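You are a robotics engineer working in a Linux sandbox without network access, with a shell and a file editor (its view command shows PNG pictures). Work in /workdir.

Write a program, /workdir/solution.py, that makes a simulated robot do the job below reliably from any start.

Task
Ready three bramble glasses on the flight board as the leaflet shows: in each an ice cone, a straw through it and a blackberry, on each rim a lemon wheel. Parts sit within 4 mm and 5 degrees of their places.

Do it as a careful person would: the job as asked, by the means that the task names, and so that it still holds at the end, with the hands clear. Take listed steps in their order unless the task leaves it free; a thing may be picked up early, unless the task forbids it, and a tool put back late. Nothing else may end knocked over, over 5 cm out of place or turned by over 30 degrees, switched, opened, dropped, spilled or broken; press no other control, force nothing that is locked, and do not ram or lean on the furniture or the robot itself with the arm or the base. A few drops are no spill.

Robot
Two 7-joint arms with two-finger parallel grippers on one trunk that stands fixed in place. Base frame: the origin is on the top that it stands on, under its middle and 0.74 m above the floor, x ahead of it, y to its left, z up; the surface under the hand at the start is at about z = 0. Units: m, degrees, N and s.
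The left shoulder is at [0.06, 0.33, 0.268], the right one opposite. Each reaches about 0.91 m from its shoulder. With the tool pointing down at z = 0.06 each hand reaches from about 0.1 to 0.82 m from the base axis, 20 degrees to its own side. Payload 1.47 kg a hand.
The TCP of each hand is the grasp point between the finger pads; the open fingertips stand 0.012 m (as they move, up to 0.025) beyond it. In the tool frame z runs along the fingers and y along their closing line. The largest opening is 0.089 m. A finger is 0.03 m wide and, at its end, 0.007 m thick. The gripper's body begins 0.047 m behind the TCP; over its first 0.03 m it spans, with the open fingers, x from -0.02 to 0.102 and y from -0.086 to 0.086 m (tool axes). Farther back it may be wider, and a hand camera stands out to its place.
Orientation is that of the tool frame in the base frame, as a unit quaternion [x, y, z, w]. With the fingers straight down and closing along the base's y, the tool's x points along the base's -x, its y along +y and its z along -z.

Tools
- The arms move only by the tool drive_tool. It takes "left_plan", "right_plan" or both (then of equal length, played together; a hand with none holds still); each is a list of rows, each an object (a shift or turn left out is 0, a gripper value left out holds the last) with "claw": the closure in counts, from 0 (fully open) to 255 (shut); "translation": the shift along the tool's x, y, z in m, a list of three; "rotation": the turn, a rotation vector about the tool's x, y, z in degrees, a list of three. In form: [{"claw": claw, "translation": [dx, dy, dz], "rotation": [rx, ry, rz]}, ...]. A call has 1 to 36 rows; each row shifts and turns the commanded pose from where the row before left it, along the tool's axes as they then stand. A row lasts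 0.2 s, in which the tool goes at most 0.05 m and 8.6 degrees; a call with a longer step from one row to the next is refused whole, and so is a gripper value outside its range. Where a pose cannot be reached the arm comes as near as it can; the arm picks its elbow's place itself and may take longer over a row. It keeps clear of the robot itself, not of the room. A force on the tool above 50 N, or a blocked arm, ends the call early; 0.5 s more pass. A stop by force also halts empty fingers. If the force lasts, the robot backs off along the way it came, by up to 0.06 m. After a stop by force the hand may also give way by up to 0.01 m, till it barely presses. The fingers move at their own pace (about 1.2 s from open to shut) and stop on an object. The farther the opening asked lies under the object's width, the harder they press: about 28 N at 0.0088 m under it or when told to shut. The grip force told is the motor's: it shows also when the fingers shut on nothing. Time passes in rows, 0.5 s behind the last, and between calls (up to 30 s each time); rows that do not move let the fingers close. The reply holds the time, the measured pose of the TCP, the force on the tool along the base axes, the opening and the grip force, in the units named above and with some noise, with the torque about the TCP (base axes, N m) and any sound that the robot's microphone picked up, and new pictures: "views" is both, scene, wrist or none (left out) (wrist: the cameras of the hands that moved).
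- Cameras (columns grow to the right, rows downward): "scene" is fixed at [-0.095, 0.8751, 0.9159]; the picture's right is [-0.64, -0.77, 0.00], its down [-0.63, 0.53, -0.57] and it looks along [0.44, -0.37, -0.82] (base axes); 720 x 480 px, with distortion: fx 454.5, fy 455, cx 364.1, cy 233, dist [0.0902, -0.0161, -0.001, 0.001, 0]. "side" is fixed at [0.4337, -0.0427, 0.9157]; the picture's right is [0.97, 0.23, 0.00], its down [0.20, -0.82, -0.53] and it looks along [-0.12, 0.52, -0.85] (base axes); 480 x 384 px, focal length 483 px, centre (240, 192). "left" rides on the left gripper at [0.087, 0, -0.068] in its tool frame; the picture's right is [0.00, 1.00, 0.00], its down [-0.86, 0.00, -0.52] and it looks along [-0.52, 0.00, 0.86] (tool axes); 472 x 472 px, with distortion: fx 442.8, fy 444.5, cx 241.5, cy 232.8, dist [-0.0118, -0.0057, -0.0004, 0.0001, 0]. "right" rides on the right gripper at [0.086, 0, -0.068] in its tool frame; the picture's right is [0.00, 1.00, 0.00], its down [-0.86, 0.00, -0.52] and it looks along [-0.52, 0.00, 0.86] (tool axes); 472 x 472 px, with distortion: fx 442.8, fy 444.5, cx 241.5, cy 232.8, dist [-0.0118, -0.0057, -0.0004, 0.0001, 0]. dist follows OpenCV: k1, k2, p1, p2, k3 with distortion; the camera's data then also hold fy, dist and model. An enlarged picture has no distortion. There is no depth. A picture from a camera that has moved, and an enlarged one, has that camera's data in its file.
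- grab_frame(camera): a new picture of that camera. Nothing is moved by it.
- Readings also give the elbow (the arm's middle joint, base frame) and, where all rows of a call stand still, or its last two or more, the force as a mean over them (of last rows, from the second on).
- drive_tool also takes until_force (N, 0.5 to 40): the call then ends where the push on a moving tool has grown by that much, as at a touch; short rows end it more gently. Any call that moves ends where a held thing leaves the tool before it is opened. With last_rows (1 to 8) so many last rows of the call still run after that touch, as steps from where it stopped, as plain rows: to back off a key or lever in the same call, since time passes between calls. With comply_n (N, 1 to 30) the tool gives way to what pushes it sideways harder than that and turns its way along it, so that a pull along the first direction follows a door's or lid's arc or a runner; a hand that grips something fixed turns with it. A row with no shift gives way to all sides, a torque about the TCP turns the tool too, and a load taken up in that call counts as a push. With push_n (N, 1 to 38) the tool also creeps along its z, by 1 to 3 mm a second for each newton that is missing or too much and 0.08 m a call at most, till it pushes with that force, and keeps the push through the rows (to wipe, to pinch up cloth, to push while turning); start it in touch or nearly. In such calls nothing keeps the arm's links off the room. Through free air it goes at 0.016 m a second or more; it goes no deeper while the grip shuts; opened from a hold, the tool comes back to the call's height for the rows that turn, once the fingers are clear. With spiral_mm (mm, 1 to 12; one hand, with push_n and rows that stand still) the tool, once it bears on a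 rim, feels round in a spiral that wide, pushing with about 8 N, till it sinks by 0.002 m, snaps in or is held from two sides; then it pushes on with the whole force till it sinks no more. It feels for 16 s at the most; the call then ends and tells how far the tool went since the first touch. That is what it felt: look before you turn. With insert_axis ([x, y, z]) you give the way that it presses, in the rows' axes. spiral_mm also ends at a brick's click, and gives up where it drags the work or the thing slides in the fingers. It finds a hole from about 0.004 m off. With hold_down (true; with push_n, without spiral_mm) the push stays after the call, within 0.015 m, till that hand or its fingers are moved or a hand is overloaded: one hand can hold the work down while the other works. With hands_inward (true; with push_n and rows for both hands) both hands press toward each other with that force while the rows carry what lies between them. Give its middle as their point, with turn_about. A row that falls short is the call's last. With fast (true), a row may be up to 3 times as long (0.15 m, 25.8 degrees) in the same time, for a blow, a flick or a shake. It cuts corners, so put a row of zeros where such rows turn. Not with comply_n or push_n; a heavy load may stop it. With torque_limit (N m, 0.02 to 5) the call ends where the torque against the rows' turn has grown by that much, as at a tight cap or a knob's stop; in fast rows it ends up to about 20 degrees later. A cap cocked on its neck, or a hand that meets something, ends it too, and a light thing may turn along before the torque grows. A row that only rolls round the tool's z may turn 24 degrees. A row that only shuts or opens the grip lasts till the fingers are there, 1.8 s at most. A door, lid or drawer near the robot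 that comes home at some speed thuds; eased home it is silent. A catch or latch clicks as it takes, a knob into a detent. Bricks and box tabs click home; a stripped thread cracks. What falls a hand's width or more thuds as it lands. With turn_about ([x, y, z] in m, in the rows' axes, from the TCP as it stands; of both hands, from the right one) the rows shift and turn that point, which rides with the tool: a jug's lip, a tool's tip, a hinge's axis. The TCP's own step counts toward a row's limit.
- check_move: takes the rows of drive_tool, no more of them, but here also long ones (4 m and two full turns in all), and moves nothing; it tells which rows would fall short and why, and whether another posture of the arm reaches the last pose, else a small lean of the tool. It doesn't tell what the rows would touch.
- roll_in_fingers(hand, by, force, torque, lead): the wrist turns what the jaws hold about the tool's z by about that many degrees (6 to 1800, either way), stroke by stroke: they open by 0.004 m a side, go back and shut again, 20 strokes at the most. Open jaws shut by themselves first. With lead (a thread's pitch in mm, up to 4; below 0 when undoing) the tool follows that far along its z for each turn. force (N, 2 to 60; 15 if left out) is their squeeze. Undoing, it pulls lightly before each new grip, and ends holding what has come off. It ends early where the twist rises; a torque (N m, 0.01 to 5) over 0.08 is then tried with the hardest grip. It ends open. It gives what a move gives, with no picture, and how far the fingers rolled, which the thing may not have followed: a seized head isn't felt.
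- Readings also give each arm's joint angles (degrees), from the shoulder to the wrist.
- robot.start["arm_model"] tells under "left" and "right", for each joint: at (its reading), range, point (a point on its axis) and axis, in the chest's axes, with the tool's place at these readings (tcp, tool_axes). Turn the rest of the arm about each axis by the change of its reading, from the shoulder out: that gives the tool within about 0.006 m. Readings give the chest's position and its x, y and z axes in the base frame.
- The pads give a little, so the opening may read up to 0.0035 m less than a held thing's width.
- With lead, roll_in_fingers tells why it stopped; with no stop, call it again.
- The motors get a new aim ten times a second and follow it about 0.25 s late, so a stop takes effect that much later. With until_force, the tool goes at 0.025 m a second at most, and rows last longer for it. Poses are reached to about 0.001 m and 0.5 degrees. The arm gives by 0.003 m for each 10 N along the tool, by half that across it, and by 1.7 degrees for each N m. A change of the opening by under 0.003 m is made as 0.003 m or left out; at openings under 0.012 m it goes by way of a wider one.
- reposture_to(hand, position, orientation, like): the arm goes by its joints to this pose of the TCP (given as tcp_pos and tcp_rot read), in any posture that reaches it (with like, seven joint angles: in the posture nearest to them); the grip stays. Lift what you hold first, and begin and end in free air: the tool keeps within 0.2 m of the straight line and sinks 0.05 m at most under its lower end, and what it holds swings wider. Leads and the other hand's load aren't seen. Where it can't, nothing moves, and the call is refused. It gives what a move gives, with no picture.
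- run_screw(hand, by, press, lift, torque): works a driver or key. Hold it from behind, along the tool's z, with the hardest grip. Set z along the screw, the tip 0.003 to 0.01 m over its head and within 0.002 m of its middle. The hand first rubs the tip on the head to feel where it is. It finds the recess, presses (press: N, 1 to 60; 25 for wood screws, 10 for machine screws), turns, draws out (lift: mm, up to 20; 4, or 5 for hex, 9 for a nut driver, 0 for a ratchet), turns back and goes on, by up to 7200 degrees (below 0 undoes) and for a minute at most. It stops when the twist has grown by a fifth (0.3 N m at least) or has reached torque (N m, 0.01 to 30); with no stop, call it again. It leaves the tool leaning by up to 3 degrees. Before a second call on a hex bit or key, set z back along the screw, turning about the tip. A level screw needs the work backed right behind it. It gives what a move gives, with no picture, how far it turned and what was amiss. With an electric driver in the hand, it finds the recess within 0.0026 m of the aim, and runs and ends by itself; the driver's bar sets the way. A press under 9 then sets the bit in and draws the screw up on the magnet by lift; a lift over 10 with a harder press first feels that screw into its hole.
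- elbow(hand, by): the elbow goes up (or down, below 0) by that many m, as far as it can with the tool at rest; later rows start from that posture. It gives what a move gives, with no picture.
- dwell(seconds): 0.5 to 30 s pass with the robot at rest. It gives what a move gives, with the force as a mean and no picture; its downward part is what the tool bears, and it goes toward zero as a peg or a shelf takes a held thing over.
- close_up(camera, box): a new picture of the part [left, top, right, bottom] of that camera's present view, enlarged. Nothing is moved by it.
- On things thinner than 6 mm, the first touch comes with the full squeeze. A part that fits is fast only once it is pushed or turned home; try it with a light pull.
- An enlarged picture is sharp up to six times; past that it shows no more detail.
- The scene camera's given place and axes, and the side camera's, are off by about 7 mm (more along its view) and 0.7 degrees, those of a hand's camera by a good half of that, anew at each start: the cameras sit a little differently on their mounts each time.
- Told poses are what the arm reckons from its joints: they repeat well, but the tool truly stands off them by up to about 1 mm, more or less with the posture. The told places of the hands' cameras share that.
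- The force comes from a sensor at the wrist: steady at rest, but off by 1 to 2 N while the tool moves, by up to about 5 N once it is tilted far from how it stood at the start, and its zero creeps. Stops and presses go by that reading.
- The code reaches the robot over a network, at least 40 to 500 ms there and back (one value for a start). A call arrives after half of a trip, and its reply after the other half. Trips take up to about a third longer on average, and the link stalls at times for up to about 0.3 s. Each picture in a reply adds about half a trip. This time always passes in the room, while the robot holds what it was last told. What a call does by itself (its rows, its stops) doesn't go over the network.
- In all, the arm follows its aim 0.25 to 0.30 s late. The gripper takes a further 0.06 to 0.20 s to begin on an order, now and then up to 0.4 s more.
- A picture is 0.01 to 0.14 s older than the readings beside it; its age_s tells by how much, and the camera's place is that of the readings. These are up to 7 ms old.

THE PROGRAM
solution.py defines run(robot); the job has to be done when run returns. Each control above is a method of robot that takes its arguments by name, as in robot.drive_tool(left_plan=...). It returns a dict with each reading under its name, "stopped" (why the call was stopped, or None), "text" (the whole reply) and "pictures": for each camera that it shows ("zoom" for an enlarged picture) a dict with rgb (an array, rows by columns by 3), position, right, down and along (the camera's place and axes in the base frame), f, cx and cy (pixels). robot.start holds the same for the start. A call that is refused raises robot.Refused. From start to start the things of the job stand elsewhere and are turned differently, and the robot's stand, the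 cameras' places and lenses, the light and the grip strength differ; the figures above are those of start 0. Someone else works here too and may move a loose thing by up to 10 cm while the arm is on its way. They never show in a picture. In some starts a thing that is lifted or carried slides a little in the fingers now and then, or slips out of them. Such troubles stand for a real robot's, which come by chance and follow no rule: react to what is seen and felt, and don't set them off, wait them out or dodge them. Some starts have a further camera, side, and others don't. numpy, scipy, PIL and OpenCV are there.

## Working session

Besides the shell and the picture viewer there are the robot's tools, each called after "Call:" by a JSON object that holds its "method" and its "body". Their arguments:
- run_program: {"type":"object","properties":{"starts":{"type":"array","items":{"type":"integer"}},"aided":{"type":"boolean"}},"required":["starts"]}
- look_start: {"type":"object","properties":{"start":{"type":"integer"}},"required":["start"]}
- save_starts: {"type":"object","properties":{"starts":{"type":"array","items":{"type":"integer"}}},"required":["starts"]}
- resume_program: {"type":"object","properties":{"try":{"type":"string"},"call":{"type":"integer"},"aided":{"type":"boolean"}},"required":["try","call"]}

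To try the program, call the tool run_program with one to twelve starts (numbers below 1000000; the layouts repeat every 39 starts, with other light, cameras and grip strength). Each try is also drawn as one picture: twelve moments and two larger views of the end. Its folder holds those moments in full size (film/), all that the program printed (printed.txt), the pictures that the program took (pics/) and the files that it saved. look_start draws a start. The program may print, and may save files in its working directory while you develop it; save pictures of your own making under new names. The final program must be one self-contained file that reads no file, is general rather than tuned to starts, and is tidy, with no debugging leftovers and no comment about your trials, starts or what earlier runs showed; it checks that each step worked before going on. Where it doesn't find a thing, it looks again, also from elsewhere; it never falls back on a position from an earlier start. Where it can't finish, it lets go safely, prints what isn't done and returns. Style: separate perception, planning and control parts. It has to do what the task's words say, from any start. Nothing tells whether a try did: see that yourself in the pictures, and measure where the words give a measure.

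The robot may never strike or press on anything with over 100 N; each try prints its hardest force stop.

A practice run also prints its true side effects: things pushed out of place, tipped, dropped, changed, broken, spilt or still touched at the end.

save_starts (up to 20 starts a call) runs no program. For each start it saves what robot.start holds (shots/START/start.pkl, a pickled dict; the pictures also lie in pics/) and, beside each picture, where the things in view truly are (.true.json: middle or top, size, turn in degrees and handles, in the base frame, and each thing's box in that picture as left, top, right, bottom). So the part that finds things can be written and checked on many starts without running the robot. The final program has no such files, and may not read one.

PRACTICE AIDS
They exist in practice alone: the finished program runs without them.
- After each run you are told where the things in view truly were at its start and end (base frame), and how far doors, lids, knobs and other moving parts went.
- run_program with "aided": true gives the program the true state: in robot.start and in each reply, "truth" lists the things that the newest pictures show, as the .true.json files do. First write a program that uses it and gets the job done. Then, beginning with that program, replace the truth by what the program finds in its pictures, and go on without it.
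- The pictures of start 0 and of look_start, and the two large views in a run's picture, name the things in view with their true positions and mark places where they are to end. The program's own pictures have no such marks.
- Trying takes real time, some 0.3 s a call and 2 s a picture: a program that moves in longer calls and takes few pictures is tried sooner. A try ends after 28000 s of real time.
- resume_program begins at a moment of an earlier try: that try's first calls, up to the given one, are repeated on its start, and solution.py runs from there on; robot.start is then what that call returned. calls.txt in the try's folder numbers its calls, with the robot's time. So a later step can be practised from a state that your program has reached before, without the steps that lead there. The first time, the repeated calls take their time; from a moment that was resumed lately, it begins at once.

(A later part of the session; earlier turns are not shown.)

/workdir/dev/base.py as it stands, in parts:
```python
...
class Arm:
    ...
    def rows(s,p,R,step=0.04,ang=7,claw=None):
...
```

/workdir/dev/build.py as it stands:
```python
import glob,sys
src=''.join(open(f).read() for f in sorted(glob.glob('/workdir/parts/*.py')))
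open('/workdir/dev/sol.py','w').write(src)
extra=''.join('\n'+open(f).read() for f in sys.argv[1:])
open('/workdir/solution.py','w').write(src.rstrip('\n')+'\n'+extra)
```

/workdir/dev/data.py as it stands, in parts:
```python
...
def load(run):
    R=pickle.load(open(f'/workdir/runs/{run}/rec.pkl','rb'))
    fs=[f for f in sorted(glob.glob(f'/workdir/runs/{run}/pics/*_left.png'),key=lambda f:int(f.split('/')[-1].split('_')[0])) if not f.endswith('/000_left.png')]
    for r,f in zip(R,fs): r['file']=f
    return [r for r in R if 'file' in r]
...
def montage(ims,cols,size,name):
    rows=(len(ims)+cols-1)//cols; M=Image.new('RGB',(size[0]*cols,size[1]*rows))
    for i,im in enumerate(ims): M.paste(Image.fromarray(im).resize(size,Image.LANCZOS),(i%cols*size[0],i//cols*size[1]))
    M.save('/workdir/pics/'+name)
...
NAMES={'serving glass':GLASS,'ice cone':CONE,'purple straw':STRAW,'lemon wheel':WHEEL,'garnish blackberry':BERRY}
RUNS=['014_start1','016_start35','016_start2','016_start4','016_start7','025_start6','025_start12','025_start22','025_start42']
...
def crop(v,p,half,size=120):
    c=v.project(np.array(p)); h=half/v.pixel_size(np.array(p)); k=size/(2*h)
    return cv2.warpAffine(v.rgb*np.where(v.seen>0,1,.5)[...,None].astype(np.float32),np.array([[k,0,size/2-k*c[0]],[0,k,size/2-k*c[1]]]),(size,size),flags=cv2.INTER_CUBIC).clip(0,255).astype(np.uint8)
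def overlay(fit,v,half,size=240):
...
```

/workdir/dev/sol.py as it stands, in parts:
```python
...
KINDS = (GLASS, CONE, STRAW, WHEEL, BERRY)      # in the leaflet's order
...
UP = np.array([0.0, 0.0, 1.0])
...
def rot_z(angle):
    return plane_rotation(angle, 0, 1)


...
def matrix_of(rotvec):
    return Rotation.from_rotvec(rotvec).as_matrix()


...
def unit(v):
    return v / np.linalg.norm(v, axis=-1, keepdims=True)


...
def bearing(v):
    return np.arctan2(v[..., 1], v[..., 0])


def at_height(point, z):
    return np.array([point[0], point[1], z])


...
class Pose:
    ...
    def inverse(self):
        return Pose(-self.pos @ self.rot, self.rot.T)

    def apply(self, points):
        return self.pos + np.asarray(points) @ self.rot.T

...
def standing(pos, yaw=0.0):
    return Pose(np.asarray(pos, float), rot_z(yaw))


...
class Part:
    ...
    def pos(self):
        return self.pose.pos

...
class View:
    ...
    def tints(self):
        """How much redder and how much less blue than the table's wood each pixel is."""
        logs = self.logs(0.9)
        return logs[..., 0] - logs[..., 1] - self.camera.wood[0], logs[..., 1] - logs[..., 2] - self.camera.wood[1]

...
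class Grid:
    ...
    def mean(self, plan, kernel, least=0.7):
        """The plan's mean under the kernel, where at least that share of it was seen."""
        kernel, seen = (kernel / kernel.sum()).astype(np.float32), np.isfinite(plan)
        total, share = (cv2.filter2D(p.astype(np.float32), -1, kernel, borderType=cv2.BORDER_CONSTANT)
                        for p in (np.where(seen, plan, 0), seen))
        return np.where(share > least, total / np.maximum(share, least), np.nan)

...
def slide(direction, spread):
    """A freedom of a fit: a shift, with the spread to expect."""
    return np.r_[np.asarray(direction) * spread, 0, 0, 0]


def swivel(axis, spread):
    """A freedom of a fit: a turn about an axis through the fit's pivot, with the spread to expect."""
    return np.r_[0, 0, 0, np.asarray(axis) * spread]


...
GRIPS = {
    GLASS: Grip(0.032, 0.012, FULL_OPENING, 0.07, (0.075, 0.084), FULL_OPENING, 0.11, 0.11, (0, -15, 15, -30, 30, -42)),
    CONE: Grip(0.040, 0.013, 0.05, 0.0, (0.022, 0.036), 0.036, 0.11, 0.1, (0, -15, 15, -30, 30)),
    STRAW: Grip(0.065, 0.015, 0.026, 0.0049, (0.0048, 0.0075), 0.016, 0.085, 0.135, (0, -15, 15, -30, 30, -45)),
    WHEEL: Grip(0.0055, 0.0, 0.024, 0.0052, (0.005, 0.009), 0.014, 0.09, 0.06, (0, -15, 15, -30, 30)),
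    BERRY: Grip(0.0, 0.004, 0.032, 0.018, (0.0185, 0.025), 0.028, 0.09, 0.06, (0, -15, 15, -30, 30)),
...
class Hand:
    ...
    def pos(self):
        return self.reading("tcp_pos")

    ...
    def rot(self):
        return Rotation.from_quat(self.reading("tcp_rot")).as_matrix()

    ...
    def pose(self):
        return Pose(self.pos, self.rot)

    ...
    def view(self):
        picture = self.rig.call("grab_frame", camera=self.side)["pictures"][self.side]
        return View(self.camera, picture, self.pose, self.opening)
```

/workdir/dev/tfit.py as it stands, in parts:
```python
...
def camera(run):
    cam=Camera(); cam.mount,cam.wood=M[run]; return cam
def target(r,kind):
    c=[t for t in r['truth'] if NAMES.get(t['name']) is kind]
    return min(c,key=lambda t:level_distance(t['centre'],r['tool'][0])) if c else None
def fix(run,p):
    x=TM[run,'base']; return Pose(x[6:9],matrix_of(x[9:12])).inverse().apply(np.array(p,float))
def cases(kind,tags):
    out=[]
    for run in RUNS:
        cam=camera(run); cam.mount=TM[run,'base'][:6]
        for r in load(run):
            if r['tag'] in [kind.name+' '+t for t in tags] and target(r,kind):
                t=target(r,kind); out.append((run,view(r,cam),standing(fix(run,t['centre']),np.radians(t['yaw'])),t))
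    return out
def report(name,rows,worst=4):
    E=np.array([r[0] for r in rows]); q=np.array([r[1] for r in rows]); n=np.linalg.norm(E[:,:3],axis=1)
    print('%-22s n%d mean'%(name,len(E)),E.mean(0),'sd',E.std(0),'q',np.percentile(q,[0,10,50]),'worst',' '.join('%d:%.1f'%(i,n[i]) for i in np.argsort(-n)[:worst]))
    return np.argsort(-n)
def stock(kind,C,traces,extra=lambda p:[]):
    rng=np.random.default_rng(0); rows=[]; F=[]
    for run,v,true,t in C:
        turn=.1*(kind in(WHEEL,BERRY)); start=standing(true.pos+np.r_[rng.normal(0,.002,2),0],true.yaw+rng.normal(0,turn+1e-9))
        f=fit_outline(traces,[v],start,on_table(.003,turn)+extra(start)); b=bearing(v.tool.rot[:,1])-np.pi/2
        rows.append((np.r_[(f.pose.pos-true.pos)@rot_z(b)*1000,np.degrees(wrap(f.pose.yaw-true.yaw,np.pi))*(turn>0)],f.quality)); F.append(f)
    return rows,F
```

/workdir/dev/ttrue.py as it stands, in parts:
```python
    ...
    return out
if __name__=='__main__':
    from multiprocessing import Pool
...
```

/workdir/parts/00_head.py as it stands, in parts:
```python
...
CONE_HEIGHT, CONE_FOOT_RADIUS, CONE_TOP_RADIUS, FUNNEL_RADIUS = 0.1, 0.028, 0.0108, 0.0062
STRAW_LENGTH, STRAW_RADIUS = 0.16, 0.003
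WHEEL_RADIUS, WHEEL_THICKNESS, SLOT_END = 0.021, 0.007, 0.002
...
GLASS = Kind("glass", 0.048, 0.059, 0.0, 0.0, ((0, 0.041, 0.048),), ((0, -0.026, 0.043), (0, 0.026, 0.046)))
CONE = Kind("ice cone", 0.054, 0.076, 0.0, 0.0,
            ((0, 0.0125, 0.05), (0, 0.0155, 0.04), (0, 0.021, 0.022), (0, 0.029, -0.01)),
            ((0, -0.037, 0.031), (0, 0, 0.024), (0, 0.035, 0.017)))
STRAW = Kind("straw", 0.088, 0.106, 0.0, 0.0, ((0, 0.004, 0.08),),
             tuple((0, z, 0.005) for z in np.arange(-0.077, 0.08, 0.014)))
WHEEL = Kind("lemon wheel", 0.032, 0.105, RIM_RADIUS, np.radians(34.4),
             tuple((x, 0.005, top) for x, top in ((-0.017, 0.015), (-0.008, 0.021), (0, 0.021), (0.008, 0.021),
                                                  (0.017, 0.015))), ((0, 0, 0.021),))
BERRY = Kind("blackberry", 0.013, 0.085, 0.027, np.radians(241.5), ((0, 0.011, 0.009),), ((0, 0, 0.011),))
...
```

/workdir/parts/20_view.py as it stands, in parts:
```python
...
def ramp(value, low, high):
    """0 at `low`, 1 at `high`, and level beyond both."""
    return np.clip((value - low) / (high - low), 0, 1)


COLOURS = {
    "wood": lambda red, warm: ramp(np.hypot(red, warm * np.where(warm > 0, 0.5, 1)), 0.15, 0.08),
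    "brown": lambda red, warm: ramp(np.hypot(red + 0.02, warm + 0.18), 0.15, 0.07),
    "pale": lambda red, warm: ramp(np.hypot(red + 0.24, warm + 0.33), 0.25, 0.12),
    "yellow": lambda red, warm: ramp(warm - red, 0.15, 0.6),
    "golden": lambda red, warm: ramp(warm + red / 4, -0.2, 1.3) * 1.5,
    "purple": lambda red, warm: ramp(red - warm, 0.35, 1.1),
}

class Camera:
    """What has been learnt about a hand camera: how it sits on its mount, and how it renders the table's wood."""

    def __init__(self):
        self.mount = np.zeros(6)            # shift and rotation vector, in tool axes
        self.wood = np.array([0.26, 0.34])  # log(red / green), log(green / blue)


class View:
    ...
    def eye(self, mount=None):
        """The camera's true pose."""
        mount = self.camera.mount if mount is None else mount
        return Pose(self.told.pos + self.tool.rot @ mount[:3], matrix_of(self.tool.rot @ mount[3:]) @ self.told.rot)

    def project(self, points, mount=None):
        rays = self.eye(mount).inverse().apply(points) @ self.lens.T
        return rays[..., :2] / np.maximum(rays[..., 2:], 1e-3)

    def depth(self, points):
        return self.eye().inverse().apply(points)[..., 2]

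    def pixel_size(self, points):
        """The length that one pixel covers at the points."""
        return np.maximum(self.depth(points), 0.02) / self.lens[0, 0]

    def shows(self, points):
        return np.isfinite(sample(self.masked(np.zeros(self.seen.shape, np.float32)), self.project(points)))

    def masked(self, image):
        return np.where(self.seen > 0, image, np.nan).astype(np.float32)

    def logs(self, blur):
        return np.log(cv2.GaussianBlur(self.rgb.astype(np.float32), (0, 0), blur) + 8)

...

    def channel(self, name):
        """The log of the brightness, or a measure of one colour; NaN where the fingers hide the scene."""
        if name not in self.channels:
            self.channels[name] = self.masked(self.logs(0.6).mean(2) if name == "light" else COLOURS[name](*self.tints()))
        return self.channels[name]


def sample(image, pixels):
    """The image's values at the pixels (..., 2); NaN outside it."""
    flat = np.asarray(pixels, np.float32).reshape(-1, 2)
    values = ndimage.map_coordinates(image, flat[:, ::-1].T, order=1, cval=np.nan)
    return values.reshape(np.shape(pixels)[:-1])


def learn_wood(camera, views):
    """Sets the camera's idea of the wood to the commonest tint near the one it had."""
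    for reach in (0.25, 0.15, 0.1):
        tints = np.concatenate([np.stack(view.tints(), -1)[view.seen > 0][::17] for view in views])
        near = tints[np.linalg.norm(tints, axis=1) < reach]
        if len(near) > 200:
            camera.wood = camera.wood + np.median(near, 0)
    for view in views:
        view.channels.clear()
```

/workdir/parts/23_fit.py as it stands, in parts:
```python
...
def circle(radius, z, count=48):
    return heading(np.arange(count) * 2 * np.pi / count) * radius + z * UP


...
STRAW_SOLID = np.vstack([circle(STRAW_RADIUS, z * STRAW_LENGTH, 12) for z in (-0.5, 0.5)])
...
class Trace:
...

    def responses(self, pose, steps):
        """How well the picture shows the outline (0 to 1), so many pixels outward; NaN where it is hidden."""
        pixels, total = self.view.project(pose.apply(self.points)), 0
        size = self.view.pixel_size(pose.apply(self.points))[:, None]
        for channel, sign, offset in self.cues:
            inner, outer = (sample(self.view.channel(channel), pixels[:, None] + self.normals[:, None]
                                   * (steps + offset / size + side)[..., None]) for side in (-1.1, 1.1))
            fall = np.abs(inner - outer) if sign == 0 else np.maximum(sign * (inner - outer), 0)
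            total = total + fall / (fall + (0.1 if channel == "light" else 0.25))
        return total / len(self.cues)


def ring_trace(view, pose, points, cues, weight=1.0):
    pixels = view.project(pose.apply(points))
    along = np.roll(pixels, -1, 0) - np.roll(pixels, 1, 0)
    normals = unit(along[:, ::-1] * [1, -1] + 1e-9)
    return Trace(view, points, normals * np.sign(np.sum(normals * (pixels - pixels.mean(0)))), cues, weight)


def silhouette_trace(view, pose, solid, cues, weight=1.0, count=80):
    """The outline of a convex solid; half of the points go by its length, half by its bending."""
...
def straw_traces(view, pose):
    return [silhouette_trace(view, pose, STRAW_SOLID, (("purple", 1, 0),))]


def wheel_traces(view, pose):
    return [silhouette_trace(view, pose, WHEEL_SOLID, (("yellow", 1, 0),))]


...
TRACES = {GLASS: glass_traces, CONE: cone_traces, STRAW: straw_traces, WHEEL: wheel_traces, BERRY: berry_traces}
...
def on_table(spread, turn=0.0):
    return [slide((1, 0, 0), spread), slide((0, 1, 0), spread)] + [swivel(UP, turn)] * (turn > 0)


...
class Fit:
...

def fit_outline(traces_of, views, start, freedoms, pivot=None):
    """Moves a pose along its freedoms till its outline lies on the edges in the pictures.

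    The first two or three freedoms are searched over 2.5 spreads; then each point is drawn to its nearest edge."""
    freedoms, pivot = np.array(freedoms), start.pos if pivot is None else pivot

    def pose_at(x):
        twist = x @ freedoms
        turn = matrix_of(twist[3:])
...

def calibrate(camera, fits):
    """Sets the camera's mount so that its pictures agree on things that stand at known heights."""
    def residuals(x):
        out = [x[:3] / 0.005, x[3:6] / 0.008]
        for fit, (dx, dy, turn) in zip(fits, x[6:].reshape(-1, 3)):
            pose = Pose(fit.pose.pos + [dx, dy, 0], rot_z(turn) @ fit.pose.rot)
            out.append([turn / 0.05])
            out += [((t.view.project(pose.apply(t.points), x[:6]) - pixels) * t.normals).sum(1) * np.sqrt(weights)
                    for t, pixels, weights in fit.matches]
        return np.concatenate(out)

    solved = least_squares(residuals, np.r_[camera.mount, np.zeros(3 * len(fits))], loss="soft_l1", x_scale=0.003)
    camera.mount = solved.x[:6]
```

View /workdir/pics/m1.png

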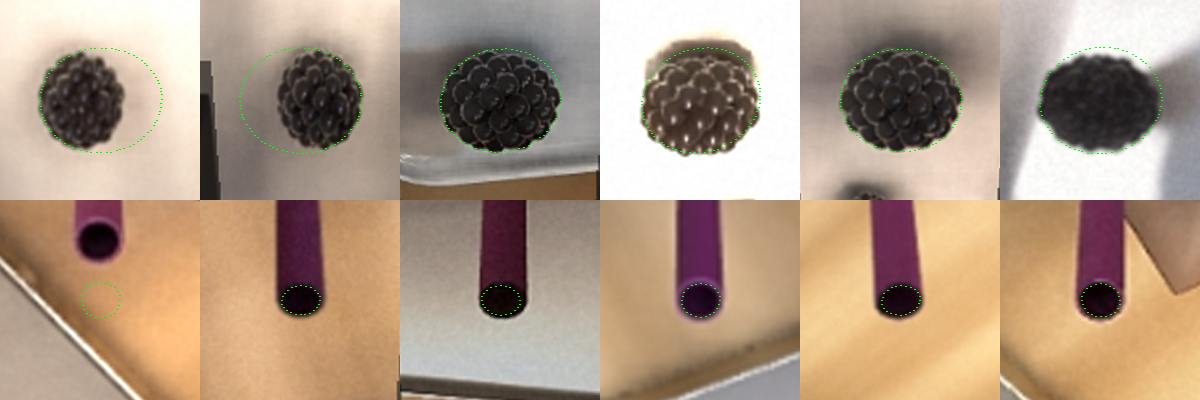

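```bash
cd /workdir && python3 - <<'E'
s=open('parts/23_fit.py').read()
a=s.index('    def responses(self, pose, steps):'); b=s.index('def ring_trace')
s=s[:a]+'''    def responses(self, pose, shifts, side=1.1):
        """How well the picture shows the outline (0 to 1) at its pixels plus `shifts` (points, k, 2); NaN if hidden."""
        points, normals, total = pose.apply(self.points), self.normals[:, None], 0
        pixels, size = self.view.project(points)[:, None] + shifts, self.view.pixel_size(points)[:, None, None]
        for channel, sign, offset in self.cues:
            inner, outer = (sample(self.view.channel(channel), pixels + normals * (offset / size + s)) for s in (-side, side))
            fall = np.abs(inner - outer) if sign == 0 else np.maximum(sign * (inner - outer), 0)
            total = total + fall / (fall + (0.1 if channel == "light" else 0.25))
        return total / len(self.cues)

    @property
    def weights(self):
        return np.full(len(self.points), 20 * self.weight / len(self.points))


'''+s[b:]
a=s.index('def fit_outline'); b=s.index('def calibrate')
s=s[:a]+'''def fit_outline(traces_of, views, start, freedoms, searched=3, pivot=None):
    """Moves a pose along its freedoms till its outline lies on the edges in the pictures.

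    The first `searched` freedoms are tried out over 2.5 spreads; then each point is drawn to its nearest edge."""
    freedoms, pivot = np.array(freedoms), start.pos if pivot is None else pivot
    count, searched = len(freedoms), min(searched, len(freedoms))
    views = [view for view in views if view.depth(start.pos) > 0.04]
    if not views:
        return Fit(start, 0.0, 0.0, [])

    def pose_at(x):
        twist = x @ freedoms
        turn = matrix_of(twist[3:])
        return Pose(pivot + twist[:3] + turn @ (start.pos - pivot), turn @ start.rot)

    def linearised(x):
        """The traces at x, and how their pixels move with each freedom (points, freedoms, 2)."""
        traces = [trace for view in views for trace in traces_of(view, pose_at(x))]
        poses = [pose_at(x + 0.01 * e) for e in np.vstack([np.zeros(count), np.eye(count)])]
        pixels = [np.stack([t.view.project(pose.apply(t.points)) for pose in poses], 1) for t in traces]
        return traces, [100 * (p[:, 1:] - p[:, :1]) for p in pixels]

    x, span = np.zeros(count), np.full(searched, 2.5)
    for _ in range(3):
        traces, motions = linearised(x)
        travel = 2 * span * np.percentile(np.linalg.norm(np.concatenate(motions)[:, :searched], axis=2), 90, axis=0)
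        pace = max(1.5, (np.prod(travel + 3) / 3000) ** (1 / searched))
        axes = [np.linspace(-s, s, 2 * int(t / pace / 2) + 3) for s, t in zip(span, travel)]
        trials = np.stack(np.meshgrid(*axes), -1).reshape(-1, searched)
        score = sum(t.weights @ np.nan_to_num(t.responses(pose_at(x), trials @ m[:, :searched], 0.6 + pace / 2), nan=0.15)
                    for t, m in zip(traces, motions)) / sum(t.weights.sum() for t in traces)
        x[:searched] += trials[np.argmax(score - 0.003 * ((x[:searched] + trials) ** 2).sum(1))]
        span = np.minimum(span, [2.5 * (axis[1] - axis[0]) for axis in axes])
        if pace == 1.5:
            break

    steps = np.arange(-7, 7.1, 0.5)
    for windows in ((3.0, 2.5, 2.0), (2.0, 1.6, 1.6), (1.6, 1.3, 1.3, 1.3)):
        traces, motions = linearised(x)
        normals, weights = (np.concatenate([getattr(t, name) for t in traces]) for name in ("normals", "weights"))
        pixels = np.concatenate([t.view.project(pose_at(x).apply(t.points)) for t in traces])
        slopes = np.einsum("nfp,np->nf", np.concatenate(motions), normals)
        raw = np.concatenate([t.responses(pose_at(x), t.normals[:, None] * steps[:, None]) for t in traces])
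        response, change = np.nan_to_num(raw), np.zeros(count)
        for window in windows:
            pull = response ** 6 * np.exp(-0.5 * ((steps - (slopes @ change)[:, None]) / window) ** 2)
            found = (pull @ steps) / (pull.sum(1) + 1e-12)
            trust = weights * pull.max(1) ** (1 / 3) / (1 + ((found - slopes @ change) / window * 2) ** 2) / 0.3 ** 2
            change = np.linalg.solve(slopes.T * trust @ slopes + np.eye(count), slopes.T @ (trust * found) - x)
        x = x + change
    near = np.abs(steps - (slopes @ change)[:, None]) <= 1
    visible = np.isfinite(raw[:, len(steps) // 2])
    quality = float((response * near).max(1) @ (weights * visible) / max(weights @ visible, 1e-6))
    cuts = np.cumsum([len(t.points) for t in traces])[:-1]
    shown = max(part.mean() for part in np.array_split(visible, len(views)))
    return Fit(pose_at(x), quality, float(shown),
               list(zip(traces, np.split(pixels + normals * found[:, None], cuts), np.split(trust * visible, cuts))))


'''+s[b:]
s=s.replace('''    return [silhouette_trace(view, pose, STRAW_SOLID, (("purple", 1, 0),))]''','''    return [silhouette_trace(view, pose, STRAW_SOLID, (("purple", 1, 0),)),
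            ring_trace(view, pose, circle(STRAW_BORE, STRAW_LENGTH / 2, 24), (("light", -1, 0),), 0.5)]''')
s=s.replace('''(("yellow", 1, 0),))]''','''(("golden", 1, 0), ("light", 0, 0)))]''')
open('parts/23_fit.py','w').write(s)
s=open('parts/00_head.py').read()
s=s.replace("STRAW_LENGTH, STRAW_RADIUS = 0.16, 0.003","STRAW_LENGTH, STRAW_RADIUS, STRAW_BORE = 0.16, 0.003, 0.0024")
open('parts/00_head.py','w').write(s)
s=open('parts/20_view.py').read()
a=s.index('    flat = np.asarray(pixels'); b=s.index('def learn_wood')
s=s[:a]+'''    rows = np.asarray(pixels, np.float32).reshape(-1, *np.shape(pixels)[-2:]).reshape(-1, np.shape(pixels)[-2], 2)
    return cv2.remap(image, rows, None, cv2.INTER_LINEAR, borderValue=np.nan).reshape(np.shape(pixels)[:-1])


'''+s[b:]
s=s.replace('''    rows = np.asarray(pixels, np.float32).reshape(-1, *np.shape(pixels)[-2:]).reshape(-1, np.shape(pixels)[-2], 2)
''','''    rows = np.asarray(pixels, np.float32).reshape(-1, np.atleast_2d(pixels).shape[-2], 2)
''')
open('parts/20_view.py','w').write(s)
E
python3 dev/build.py; cat > dev/t.py <<'E'
import sys; sys.path.insert(0,'dev')
from tfit import *
ims=[]
for kind,ok in ((WHEEL,lambda c:c[2].pos[2]<.05),(BERRY,lambda c:c[3]['tilt']<5 and c[2].pos[2]<.02),(CONE,lambda c:1),(GLASS,lambda c:1),(STRAW,lambda c:c[3]['tilt']<1 and c[1].shows(c[2].pos+UP*.08))):
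    C=[c for c in cases(kind,('hover','near')) if ok(c)]; t0=time.time(); rows,F=stock(kind,C,TRACES[kind]); o=report(kind.name+' %.2fs'%((time.time()-t0)/len(C)),rows)
    if kind is WHEEL: ims+=[overlay(F[i],C[i][1],.03,220) for i in o[:6]]
montage(ims,6,(220,220),'m1.png')
E
python3 dev/t.py
```

```text
lemon wheel 0.03s      n49 mean [ 0.22 -0.13  0.    0.19] sd [0.71 0.41 0.   0.38] q [0.5  0.52 0.59] worst 21:2.3 20:1.7 36:1.7 30:1.6
blackberry 0.02s       n54 mean [-0.81  0.28  0.    4.2 ] sd [0.71 0.76 0.   7.55] q [0.48 0.71 0.79] worst 18:3.6 19:3.2 45:2.4 38:2.4
ice cone 0.01s         n50 mean [-0.03  0.09  0.    0.  ] sd [0.25 0.28 0.   0.  ] q [0.41 0.51 0.57] worst 27:0.8 21:0.7 28:0.6 41:0.6
glass 0.01s            n54 mean [-0.01  0.05  0.    0.  ] sd [0.27 0.34 0.   0.  ] q [0.45 0.66 0.77] worst 27:0.9 46:0.8 31:0.7 7:0.7
straw 0.01s            n56 mean [-0.07  0.    0.    0.  ] sd [0.47 0.46 0.   0.  ] q [0.55 0.61 0.66] worst 35:1.5 55:1.1 46:1.1 54:1.0
```

View /workdir/pics/m1.png

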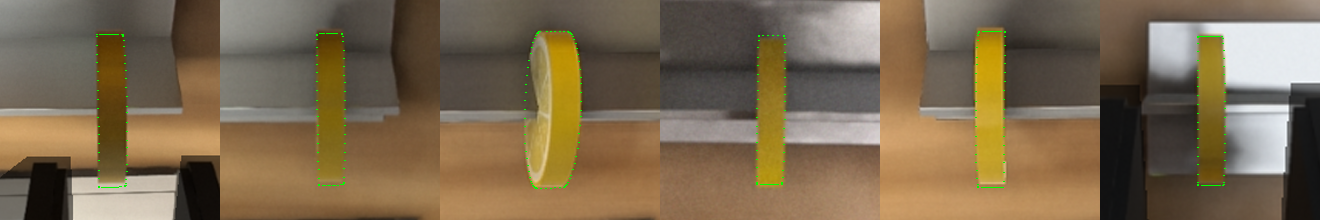

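```bash
cd /workdir && cat > dev/theld.py <<'E'
import sys; sys.path.insert(0,'dev')
from tfit import *
def held_cases(kind):
    out=[]
    for run in RUNS:
        cam=camera(run); cam.mount=TM[run,'base'][:6]; held=None
        for r in load(run):
            t=target(r,kind); tool=Pose(*r['tool'])
            if not t: continue
            if r['tag']==kind.name+' near': rest=standing(fix(run,t['centre']),np.radians(t['yaw']))
            if r['tag']==kind.name+' gripped':
                held=tool.inverse()@rest; held.pos[1]=0
            if r['tag'] in [kind.name+' '+x for x in ('lifted','arrived','poised')] and held is not None:
                if kind is WHEEL and r['opening']<.006: continue
                t=min((t for t in r['truth'] if NAMES.get(t['name']) is kind),key=lambda t:np.linalg.norm(t['centre']-(tool@held).pos))
                if np.linalg.norm(fix(run,t['centre'])-(tool@held).pos)<.012: out.append((run,view(r,cam),tool@held,fix(run,t['centre']),t))
    return out
def freedoms(kind,v,pose):
    x,y=unit(np.cross(v.tool.rot[:,1],UP)),v.tool.rot[:,1]
    return {GLASS:[slide(UP,.003),swivel(y,.02),slide(x,.001),slide(y,.0007),swivel(x,.005)],
      CONE:[slide(UP,.003),swivel(y,.02),slide(x,.001),slide(y,.0007),swivel(x,.01)],
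      STRAW:[swivel(y,.035),swivel(x,.008),slide(UP,.002),slide(x,.0007),slide(y,.0005)],
      WHEEL:[slide(UP,.003),slide(x,.001),slide(y,.0005),swivel(UP,.01)],
      BERRY:[slide(UP,.002),slide(x,.001),slide(y,.0007)]}[kind]
if __name__=='__main__':
  ims=[]
  for kind in KINDS:
    C=held_cases(kind); rows=[]; F=[]; t0=time.time()
    for run,v,start,true,t in C:
        f=fit_outline(TRACES[kind],[v],start,freedoms(kind,v,start),pivot=start.apply(GRIPS[kind].height*UP)); b=bearing(v.tool.rot[:,1])-np.pi/2
        rows.append((np.r_[(f.pose.pos-true)@rot_z(b)*1000,np.degrees(f.pose.tilt)-t['tilt']],f.quality)); F.append(f)
    o=report(kind.name+' %.2fs'%((time.time()-t0)/len(C)),rows)
    ims+=[overlay(F[i],C[i][1],{GLASS:.055,CONE:.04,STRAW:.09,WHEEL:.03,BERRY:.02}[kind],240) for i in list(o[:5])+[o[len(o)//2]]]
    for i in o[:3]: print('      ',C[i][0],C[i][1].rec['tag'],rows[i][0],C[i][4]['tilt'])
  montage(ims,6,(240,240),'m1.png')
E
python3 dev/theld.py
```

```text
glass 0.03s            n75 mean [-0.61 -0.08  0.52  0.37] sd [0.75 0.46 0.74 0.39] q [0.17 0.5  0.76] worst 3:3.3 56:3.2 71:2.5 7:2.5
       014_start1 glass lifted [-0.58 -1.09  3.08  0.18] 0
       025_start12 glass poised [-2.47 -0.08  2.    0.51] 0
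       025_start42 glass poised [-2.25  1.14  0.03  0.46] 0
ice cone 0.03s         n75 mean [-0.55 -0.08 -0.43  0.58] sd [0.82 0.46 0.79 0.41] q [0.41 0.47 0.59] worst 37:4.7 47:3.5 59:3.1 32:3.0
       016_start7 ice cone arrived [-0.67  0.4  -4.66  0.59] 0
       025_start6 ice cone poised [ 3.06 -0.78 -1.44 -0.18] 1
       025_start22 ice cone poised [-3.06 -0.36  0.08  0.71] 0
straw 0.03s            n81 mean [ 1.15 -0.22 -1.22 -0.28] sd [2.59 0.65 2.07 1.35] q [0.32 0.49 0.72] worst 68:10.1 67:8.9 19:8.2 20:6.9
       025_start22 straw poised [ 7.28  0.04 -6.96  1.51] 2
       025_start22 straw arrived [ 5.78  0.42 -6.69  0.75] 2
       016_start2 straw arrived [ 8.15 -0.74 -1.06  5.23] 0
lemon wheel 0.03s      n29 mean [ 1.21 -0.04 -1.98  0.08] sd [0.85 0.38 0.72 0.62] q [0.24 0.48 0.64] worst 5:4.3 8:4.2 20:3.9 9:3.7
       025_start6 lemon wheel poised [ 2.26 -0.4  -3.61  0.14] 0
       025_start6 lemon wheel poised [ 2.83 -0.21 -3.07  0.1 ] 0
       025_start42 lemon wheel lifted [ 2.74  0.71 -2.62  0.  ] 0
blackberry 0.02s       n57 mean [ 3.61  0.07 -4.73  0.15] sd [1.44 1.   2.6  0.24] q [0.46 0.66 0.82] worst 2:13.8 1:11.4 0:10.5 33:10.2
       014_start1 blackberry lifted [  3.64  -0.43 -13.31   0.  ] 0
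       014_start1 blackberry lifted [  5.05   0.17 -10.24   0.  ] 0
       014_start1 blackberry lifted [ 4.91 -0.47 -9.32  0.16] 0
```

View /workdir/pics/m1.png

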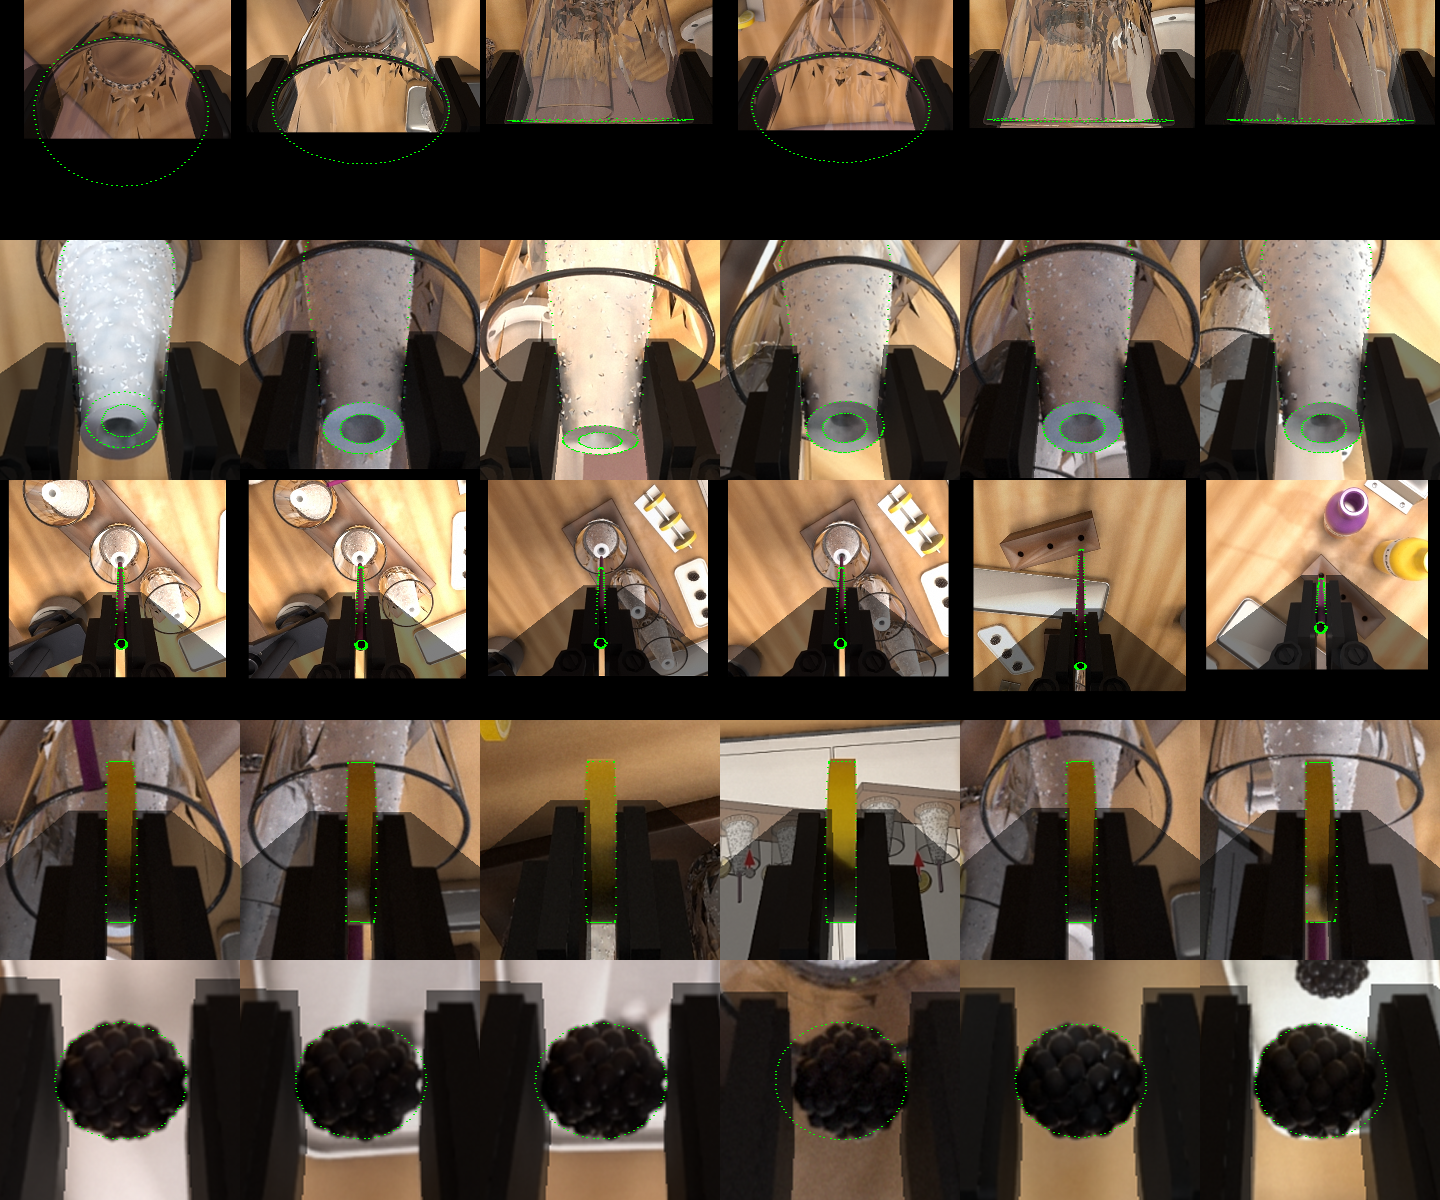

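```bash
cd /workdir && cat > dev/t.py <<'E'
import sys; sys.path.insert(0,'dev')
from theld import *
C=held_cases(STRAW); ims=[]; ims2=[]
for i in (68,19,20,40,5,75,55,30):
    run,v,start,true,t=C[i]; p=start.apply([0,0,-.075])
    ims.append(crop(v,p,.022,170)); keep=v.rgb; red,warm=v.tints()
    v.rgb=np.dstack([np.clip((red-warm)*150+40,0,255)]*3).astype(np.uint8); ims2.append(crop(v,p,.022,170)); v.rgb=keep
ims3=[(crop(C[i][1],C[i][2].apply([0,0,.08]),.012,170)/255.)**.5*255 for i in (68,19,20,40,5,75,55,30)]
montage(ims+ims2+[a.astype(np.uint8) for a in ims3],8,(170,170),'m1.png')
E
python3 dev/t.py
```

```text
(no output)
```

View /workdir/pics/m1.png

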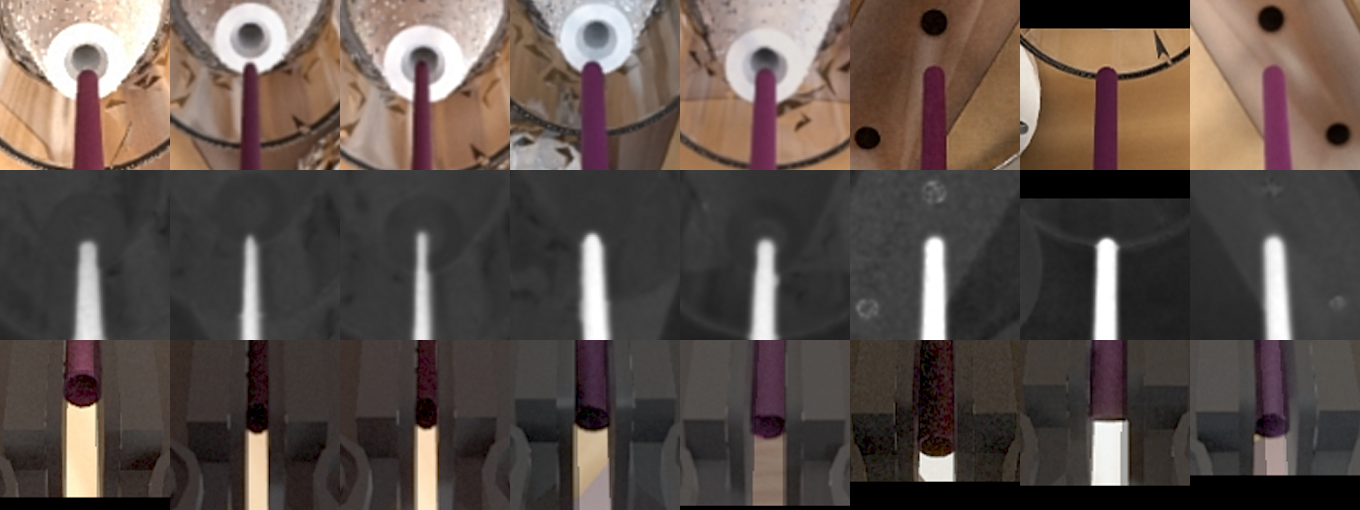

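```bash
cd /workdir && python3 - <<'E'
s=open('parts/20_view.py').read()
s=s.replace('''    "golden": lambda red, warm: ramp(warm + red / 4, -0.2, 1.3) * 1.5,
''','')
s=s.replace('''class Camera:''','''MIXES = {"grey": (1 / 3, 1 / 3, 1 / 3), "magenta": (1, -2, 1), "gold": (0.35, 0.65, -1)}


class Camera:''')
a=s.index('    def channel(self, name):'); b=s.index('def sample')
s=s[:a]+'''    def channel(self, name):
        """One of the COLOURS, one of the MIXES over the brightness nearby, or the log of the brightness.

        It is NaN where the fingers hide the scene."""
        if name not in self.channels:
            if name in MIXES:
                rgb = cv2.GaussianBlur(self.rgb.astype(np.float32), (0, 0), 0.6)
                image = rgb @ MIXES[name] / (cv2.GaussianBlur(rgb.mean(2), (0, 0), 8) + 12)
            else:
                image = COLOURS[name](*self.tints()) if name in COLOURS else self.logs(0.6).mean(2)
            self.channels[name] = self.masked(image)
        return self.channels[name]


'''+s[b:]
open('parts/20_view.py','w').write(s)
s=open('parts/23_fit.py').read()
s=s.replace('"light"','"grey"').replace('"golden"','"gold"').replace('(0.1 if channel == "grey" else 0.25)','(0.1 if channel in MIXES else 0.25)')
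s=s.replace('''(("purple", 1, 0),)),
''','''(("magenta", 1, 0), ("purple", 1, 0), ("grey", -1, 0))),
''')
open('parts/23_fit.py','w').write(s)
s=open('dev/theld.py').read()
a=s.index('    return {GLASS'); b=s.index("if __name__")
s=s[:a]+'''    return {GLASS:[slide(UP,.003),slide(y,.0007)],
      CONE:[slide(UP,.003),swivel(y,.02),slide(y,.0007),swivel(x,.01)],
      STRAW:[swivel(y,.035),slide(UP,.002),swivel(x,.008),slide(y,.0005)],
      WHEEL:[slide(UP,.003),slide(y,.0005),swivel(UP,.01)],
      BERRY:[slide(UP,.002),slide(y,.0007)]}[kind]
'''+s[b:]
s=s.replace("if kind is WHEEL and r['opening']<.006","if kind is WHEEL and r['opening']<.006 or r['opening']<.0048")
open('dev/theld.py','w').write(s)
E
python3 dev/build.py; cat > dev/tstock.py <<'E'
import sys; sys.path.insert(0,'dev')
from tfit import *
for kind,ok in ((WHEEL,lambda c:c[2].pos[2]<.05),(BERRY,lambda c:c[3]['tilt']<5 and c[2].pos[2]<.02),(CONE,lambda c:1),(GLASS,lambda c:1),(STRAW,lambda c:c[3]['tilt']<1 and c[1].shows(c[2].pos+UP*.08))):
    C=[c for c in cases(kind,('hover','near')) if ok(c)]; t0=time.time(); rows,F=stock(kind,C,TRACES[kind]); o=report(kind.name+' %.2fs'%((time.time()-t0)/len(C)),rows)
E
python3 dev/tstock.py; python3 dev/theld.py
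```

```text
lemon wheel 0.04s      n49 mean [-0.16 -0.1   0.    0.05] sd [0.54 0.4  0.   0.24] q [0.52 0.61 0.68] worst 36:1.7 21:1.3 35:1.2 10:1.0
blackberry 0.02s       n54 mean [-0.79  0.27  0.    2.92] sd [0.64 0.73 0.   6.01] q [0.39 0.59 0.69] worst 18:3.5 19:3.1 38:2.4 40:2.2
ice cone 0.02s         n50 mean [-0.05  0.09  0.    0.  ] sd [0.25 0.28 0.   0.  ] q [0.37 0.47 0.55] worst 27:0.8 21:0.7 34:0.6 41:0.6
glass 0.02s            n54 mean [-0.    0.05  0.    0.  ] sd [0.27 0.34 0.   0.  ] q [0.42 0.61 0.73] worst 27:0.9 46:0.8 31:0.7 7:0.7
straw 0.03s            n56 mean [-0.02  0.01  0.    0.  ] sd [0.48 0.47 0.   0.  ] q [0.58 0.61 0.64] worst 35:1.6 34:1.1 46:1.0 24:1.0
glass 0.01s            n75 mean [-0.07 -0.09  0.03  0.13] sd [0.74 0.42 1.39 0.25] q [0.25 0.44 0.71] worst 2:5.9 1:4.8 5:4.0 4:3.8
       014_start1 glass poised [ 1.5   0.18 -5.73  0.35] 0
       014_start1 glass arrived [ 1.6  -0.36 -4.55  0.23] 0
       014_start1 glass poised [ 1.15  0.03 -3.8   0.23] 0
ice cone 0.03s         n75 mean [-0.21 -0.15 -0.56  0.57] sd [0.75 0.5  0.73 0.42] q [0.4  0.47 0.55] worst 34:3.5 33:3.2 44:2.6 16:2.4
       016_start7 ice cone arrived [ 1.66 -0.54 -3.07  2.07] 0
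       016_start7 ice cone lifted [ 2.47 -0.55 -1.95  1.78] 0
       025_start6 ice cone poised [ 1.66 -0.93 -1.84  0.24] 0
straw 0.05s            n72 mean [ 0.74 -0.14 -0.81 -0.64] sd [2.56 0.41 2.14 1.18] q [0.56 0.58 0.73] worst 58:9.0 69:6.7 41:6.1 63:6.1
       025_start22 straw arrived [ 5.3   0.34 -7.31  0.01] 2
       025_start42 straw lifted [ 3.95 -0.44 -5.35 -1.82] 3
       025_start6 straw poised [ 4.   -0.85 -4.58 -0.98] 2
lemon wheel 0.03s      n29 mean [ 0.25 -0.01 -0.82  0.08] sd [0.75 0.35 0.97 0.62] q [0.29 0.53 0.65] worst 5:3.0 8:2.7 7:2.4 12:2.3
       025_start6 lemon wheel poised [ 1.66 -0.25 -2.54  0.14] 0
       025_start6 lemon wheel poised [ 1.68 -0.08 -2.17  0.1 ] 0
       025_start6 lemon wheel arrived [ 1.75  0.1  -1.6  -0.44] 1
blackberry 0.01s       n57 mean [ 0.26  0.45 -1.04  0.15] sd [0.58 1.29 1.07 0.24] q [0.33 0.48 0.64] worst 14:4.3 13:3.5 12:3.5 33:3.2
       016_start2 blackberry poised [ 0.13 -0.38  4.24  0.16] 0
       016_start2 blackberry arrived [ 1.01  0.27 -3.38  0.45] 0
       016_start2 blackberry lifted [ 0.32  0.56 -3.41  0.16] 0
```

```bash
cd /workdir && cat >> parts/23_fit.py <<'E'
def fit_standing(part, views, spread):
    """Fits a part that stands where it is believed to, give or take about 2.5 times `spread`."""
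    turn = {WHEEL: 0.1, BERRY: 0.2}.get(part.kind, 0)
    return fit_outline(TRACES[part.kind], views, part.pose, on_table(spread, turn))


def grip_axes(view):
    """The level direction in the plane of the pads, and the closing line."""
    return unit(np.cross(view.tool.rot[:, 1], UP)), view.tool.rot[:, 1]


def fit_gripped(part, view):
    """Fits a part that the fingers have closed on, while it still rests where it stood."""
    along, across = grip_axes(view)
    if part.kind is STRAW:
        freedoms = [swivel(across, 0.02), swivel(along, 0.006), slide(across, 0.0005)]
        return fit_outline(straw_traces, [view], part.pose, freedoms, pivot=part.pose.apply(-STRAW_LENGTH / 2 * UP))
    freedoms = [slide(along, 0.001), slide(across, 0.001)] + [swivel(UP, 0.02)] * (part.kind is WHEEL)
    return fit_outline(TRACES[part.kind], [view], part.pose, freedoms)


def fit_held(part, view):
    """Fits a carried part: it may have slid down, and a straw may have swung between the pads."""
    along, across = grip_axes(view)
    freedoms = [slide(UP, 0.003), slide(across, 0.0007)]
    if part.kind is STRAW:
        freedoms = [swivel(across, 0.025), slide(UP, 0.0025), swivel(along, 0.006), slide(across, 0.0005)]
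    return fit_outline(TRACES[part.kind], [view], part.pose, freedoms, pivot=view.tool.apply(0.015 * UP))


E
python3 dev/build.py; cat > dev/tchain.py <<'E'
import sys; sys.path.insert(0,'dev')
from tfit import *
ims=[]
for kind in KINDS:
    rows={}; info={}
    for run in RUNS:
        cam=camera(run); cam.mount=TM[run,'base'][:6]; held=None
        for r in load(run):
            t=target(r,kind); tool=Pose(*r['tool']); stage=r['tag'][len(kind.name)+1:]
            if not t or not r['tag'].startswith(kind.name) or stage not in('near','gripped','lifted','arrived','poised'): continue
            if kind is WHEEL and r['opening']<.006 or r['opening']<.0048: continue
            v=view(r,cam)
            if stage=='near': f=fit_standing(Part(kind,standing(at_height(fix(run,t['centre']),fix(run,t['centre'])[2]),np.radians(t['yaw']))),[v],.003); rest=f.pose; held=None
            elif stage=='gripped': f=fit_gripped(Part(kind,rest),v); held=tool.inverse()@f.pose
            elif held is None: continue
            else: f=fit_held(Part(kind,tool@held),v)
            t=min((t for t in r['truth'] if NAMES.get(t['name']) is kind),key=lambda t:np.linalg.norm(t['centre']-f.pose.pos)); true=fix(run,t['centre'])
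            if np.linalg.norm(true-f.pose.pos)>.02: continue
            key=stage if stage in('gripped','near') else 'held'
            rows.setdefault(key,[]).append((np.r_[(f.pose.pos-true)@rot_z(bearing(tool.rot[:,1])-np.pi/2)*1000,np.degrees(f.pose.tilt)-t['tilt']],f.quality)); info.setdefault(key,[]).append((run,r['tag'],f,v,t))
    for key in ('gripped','held'):
        o=report(kind.name+' '+key,rows[key])
        if kind in (STRAW,WHEEL):
            for i in o[:3]: print('      ',*info[key][i][:2],rows[key][i][0],info[key][i][4]['tilt']); ims.append(overlay(*info[key][i][2:4],.07 if kind is STRAW else .03,250))
montage(ims,6,(250,250),'m1.png')
E
python3 dev/tchain.py
```

```text
glass gripped          n27 mean [ 0.03 -0.01 -0.    0.  ] sd [0.48 0.42 0.   0.  ] q [0.   0.44 0.72] worst 22:1.3 15:1.1 26:1.0 9:0.9
glass held             n78 mean [-0.64 -0.16 -0.24 -0.53] sd [2.89 0.47 2.23 3.39] q [0.24 0.44 0.7 ] worst 10:19.1 27:15.4 28:15.0 2:7.1
ice cone gripped       n25 mean [-0.13 -0.03  0.    0.  ] sd [0.42 0.49 0.   0.  ] q [0.37 0.44 0.52] worst 15:1.2 12:1.0 16:0.9 2:0.8
ice cone held          n75 mean [-0.03 -0.11 -0.38  0.1 ] sd [0.63 0.47 0.65 0.43] q [0.39 0.47 0.55] worst 26:2.5 16:2.4 34:2.4 44:2.4
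straw gripped          n25 mean [ 0.06  0.03 -0.03 -0.05] sd [0.57 0.56 0.03 0.42] q [0.44 0.49 0.52] worst 14:2.0 15:1.6 3:1.3 13:1.3
       025_start6 straw gripped [ 1.27  1.5  -0.04 -0.26] 2
       025_start12 straw gripped [ 1.36 -0.75 -0.1  -1.18] 4
       016_start35 straw gripped [-1.34  0.    0.    0.17] 0
straw held             n72 mean [ 0.26 -0.12 -0.54  0.05] sd [0.6  0.42 0.76 0.4 ] q [0.6  0.7  0.74] worst 20:3.7 19:3.3 44:3.1 46:2.3
       016_start2 straw poised [ 1.09 -0.93 -3.4   0.14] 0
       016_start2 straw arrived [ 1.09 -0.3  -3.06  0.59] 0
       025_start6 straw poised [ 0.27  0.46 -3.03 -1.02] 2
lemon wheel gripped    n11 mean [-0.5   0.2   0.   -0.27] sd [1.12 0.53 0.   0.86] q [0.17 0.49 0.66] worst 4:3.9 5:1.2 3:1.0 8:0.9
       025_start12 lemon wheel gripped [-3.64  1.38  0.01 -3.  ] 3
       025_start22 lemon wheel gripped [-1.14  0.42  0.    0.  ] 0
       025_start12 lemon wheel gripped [ 0.31 -0.92 -0.    0.  ] 0
lemon wheel held       n29 mean [-0.11  0.05 -0.3   0.08] sd [1.08 0.44 1.18 0.62] q [0.26 0.51 0.64] worst 10:4.0 8:3.3 7:2.8 17:2.7
       025_start12 lemon wheel lifted [-3.44  0.32  2.1  -3.  ] 3
       025_start6 lemon wheel poised [ 2.03  0.24 -2.56  0.1 ] 0
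       025_start6 lemon wheel arrived [ 2.09  0.47 -1.8  -0.44] 1
blackberry gripped     n25 mean [-0.8   0.49 -0.    0.  ] sd [1.15 1.54 0.   0.  ] q [0.45 0.49 0.58] worst 17:3.9 8:3.5 19:3.0 16:2.9
blackberry held        n57 mean [-0.48  0.33  0.04  0.15] sd [1.34 1.45 1.68 0.24] q [0.4  0.52 0.62] worst 14:6.5 2:4.6 23:4.6 1:4.4
```

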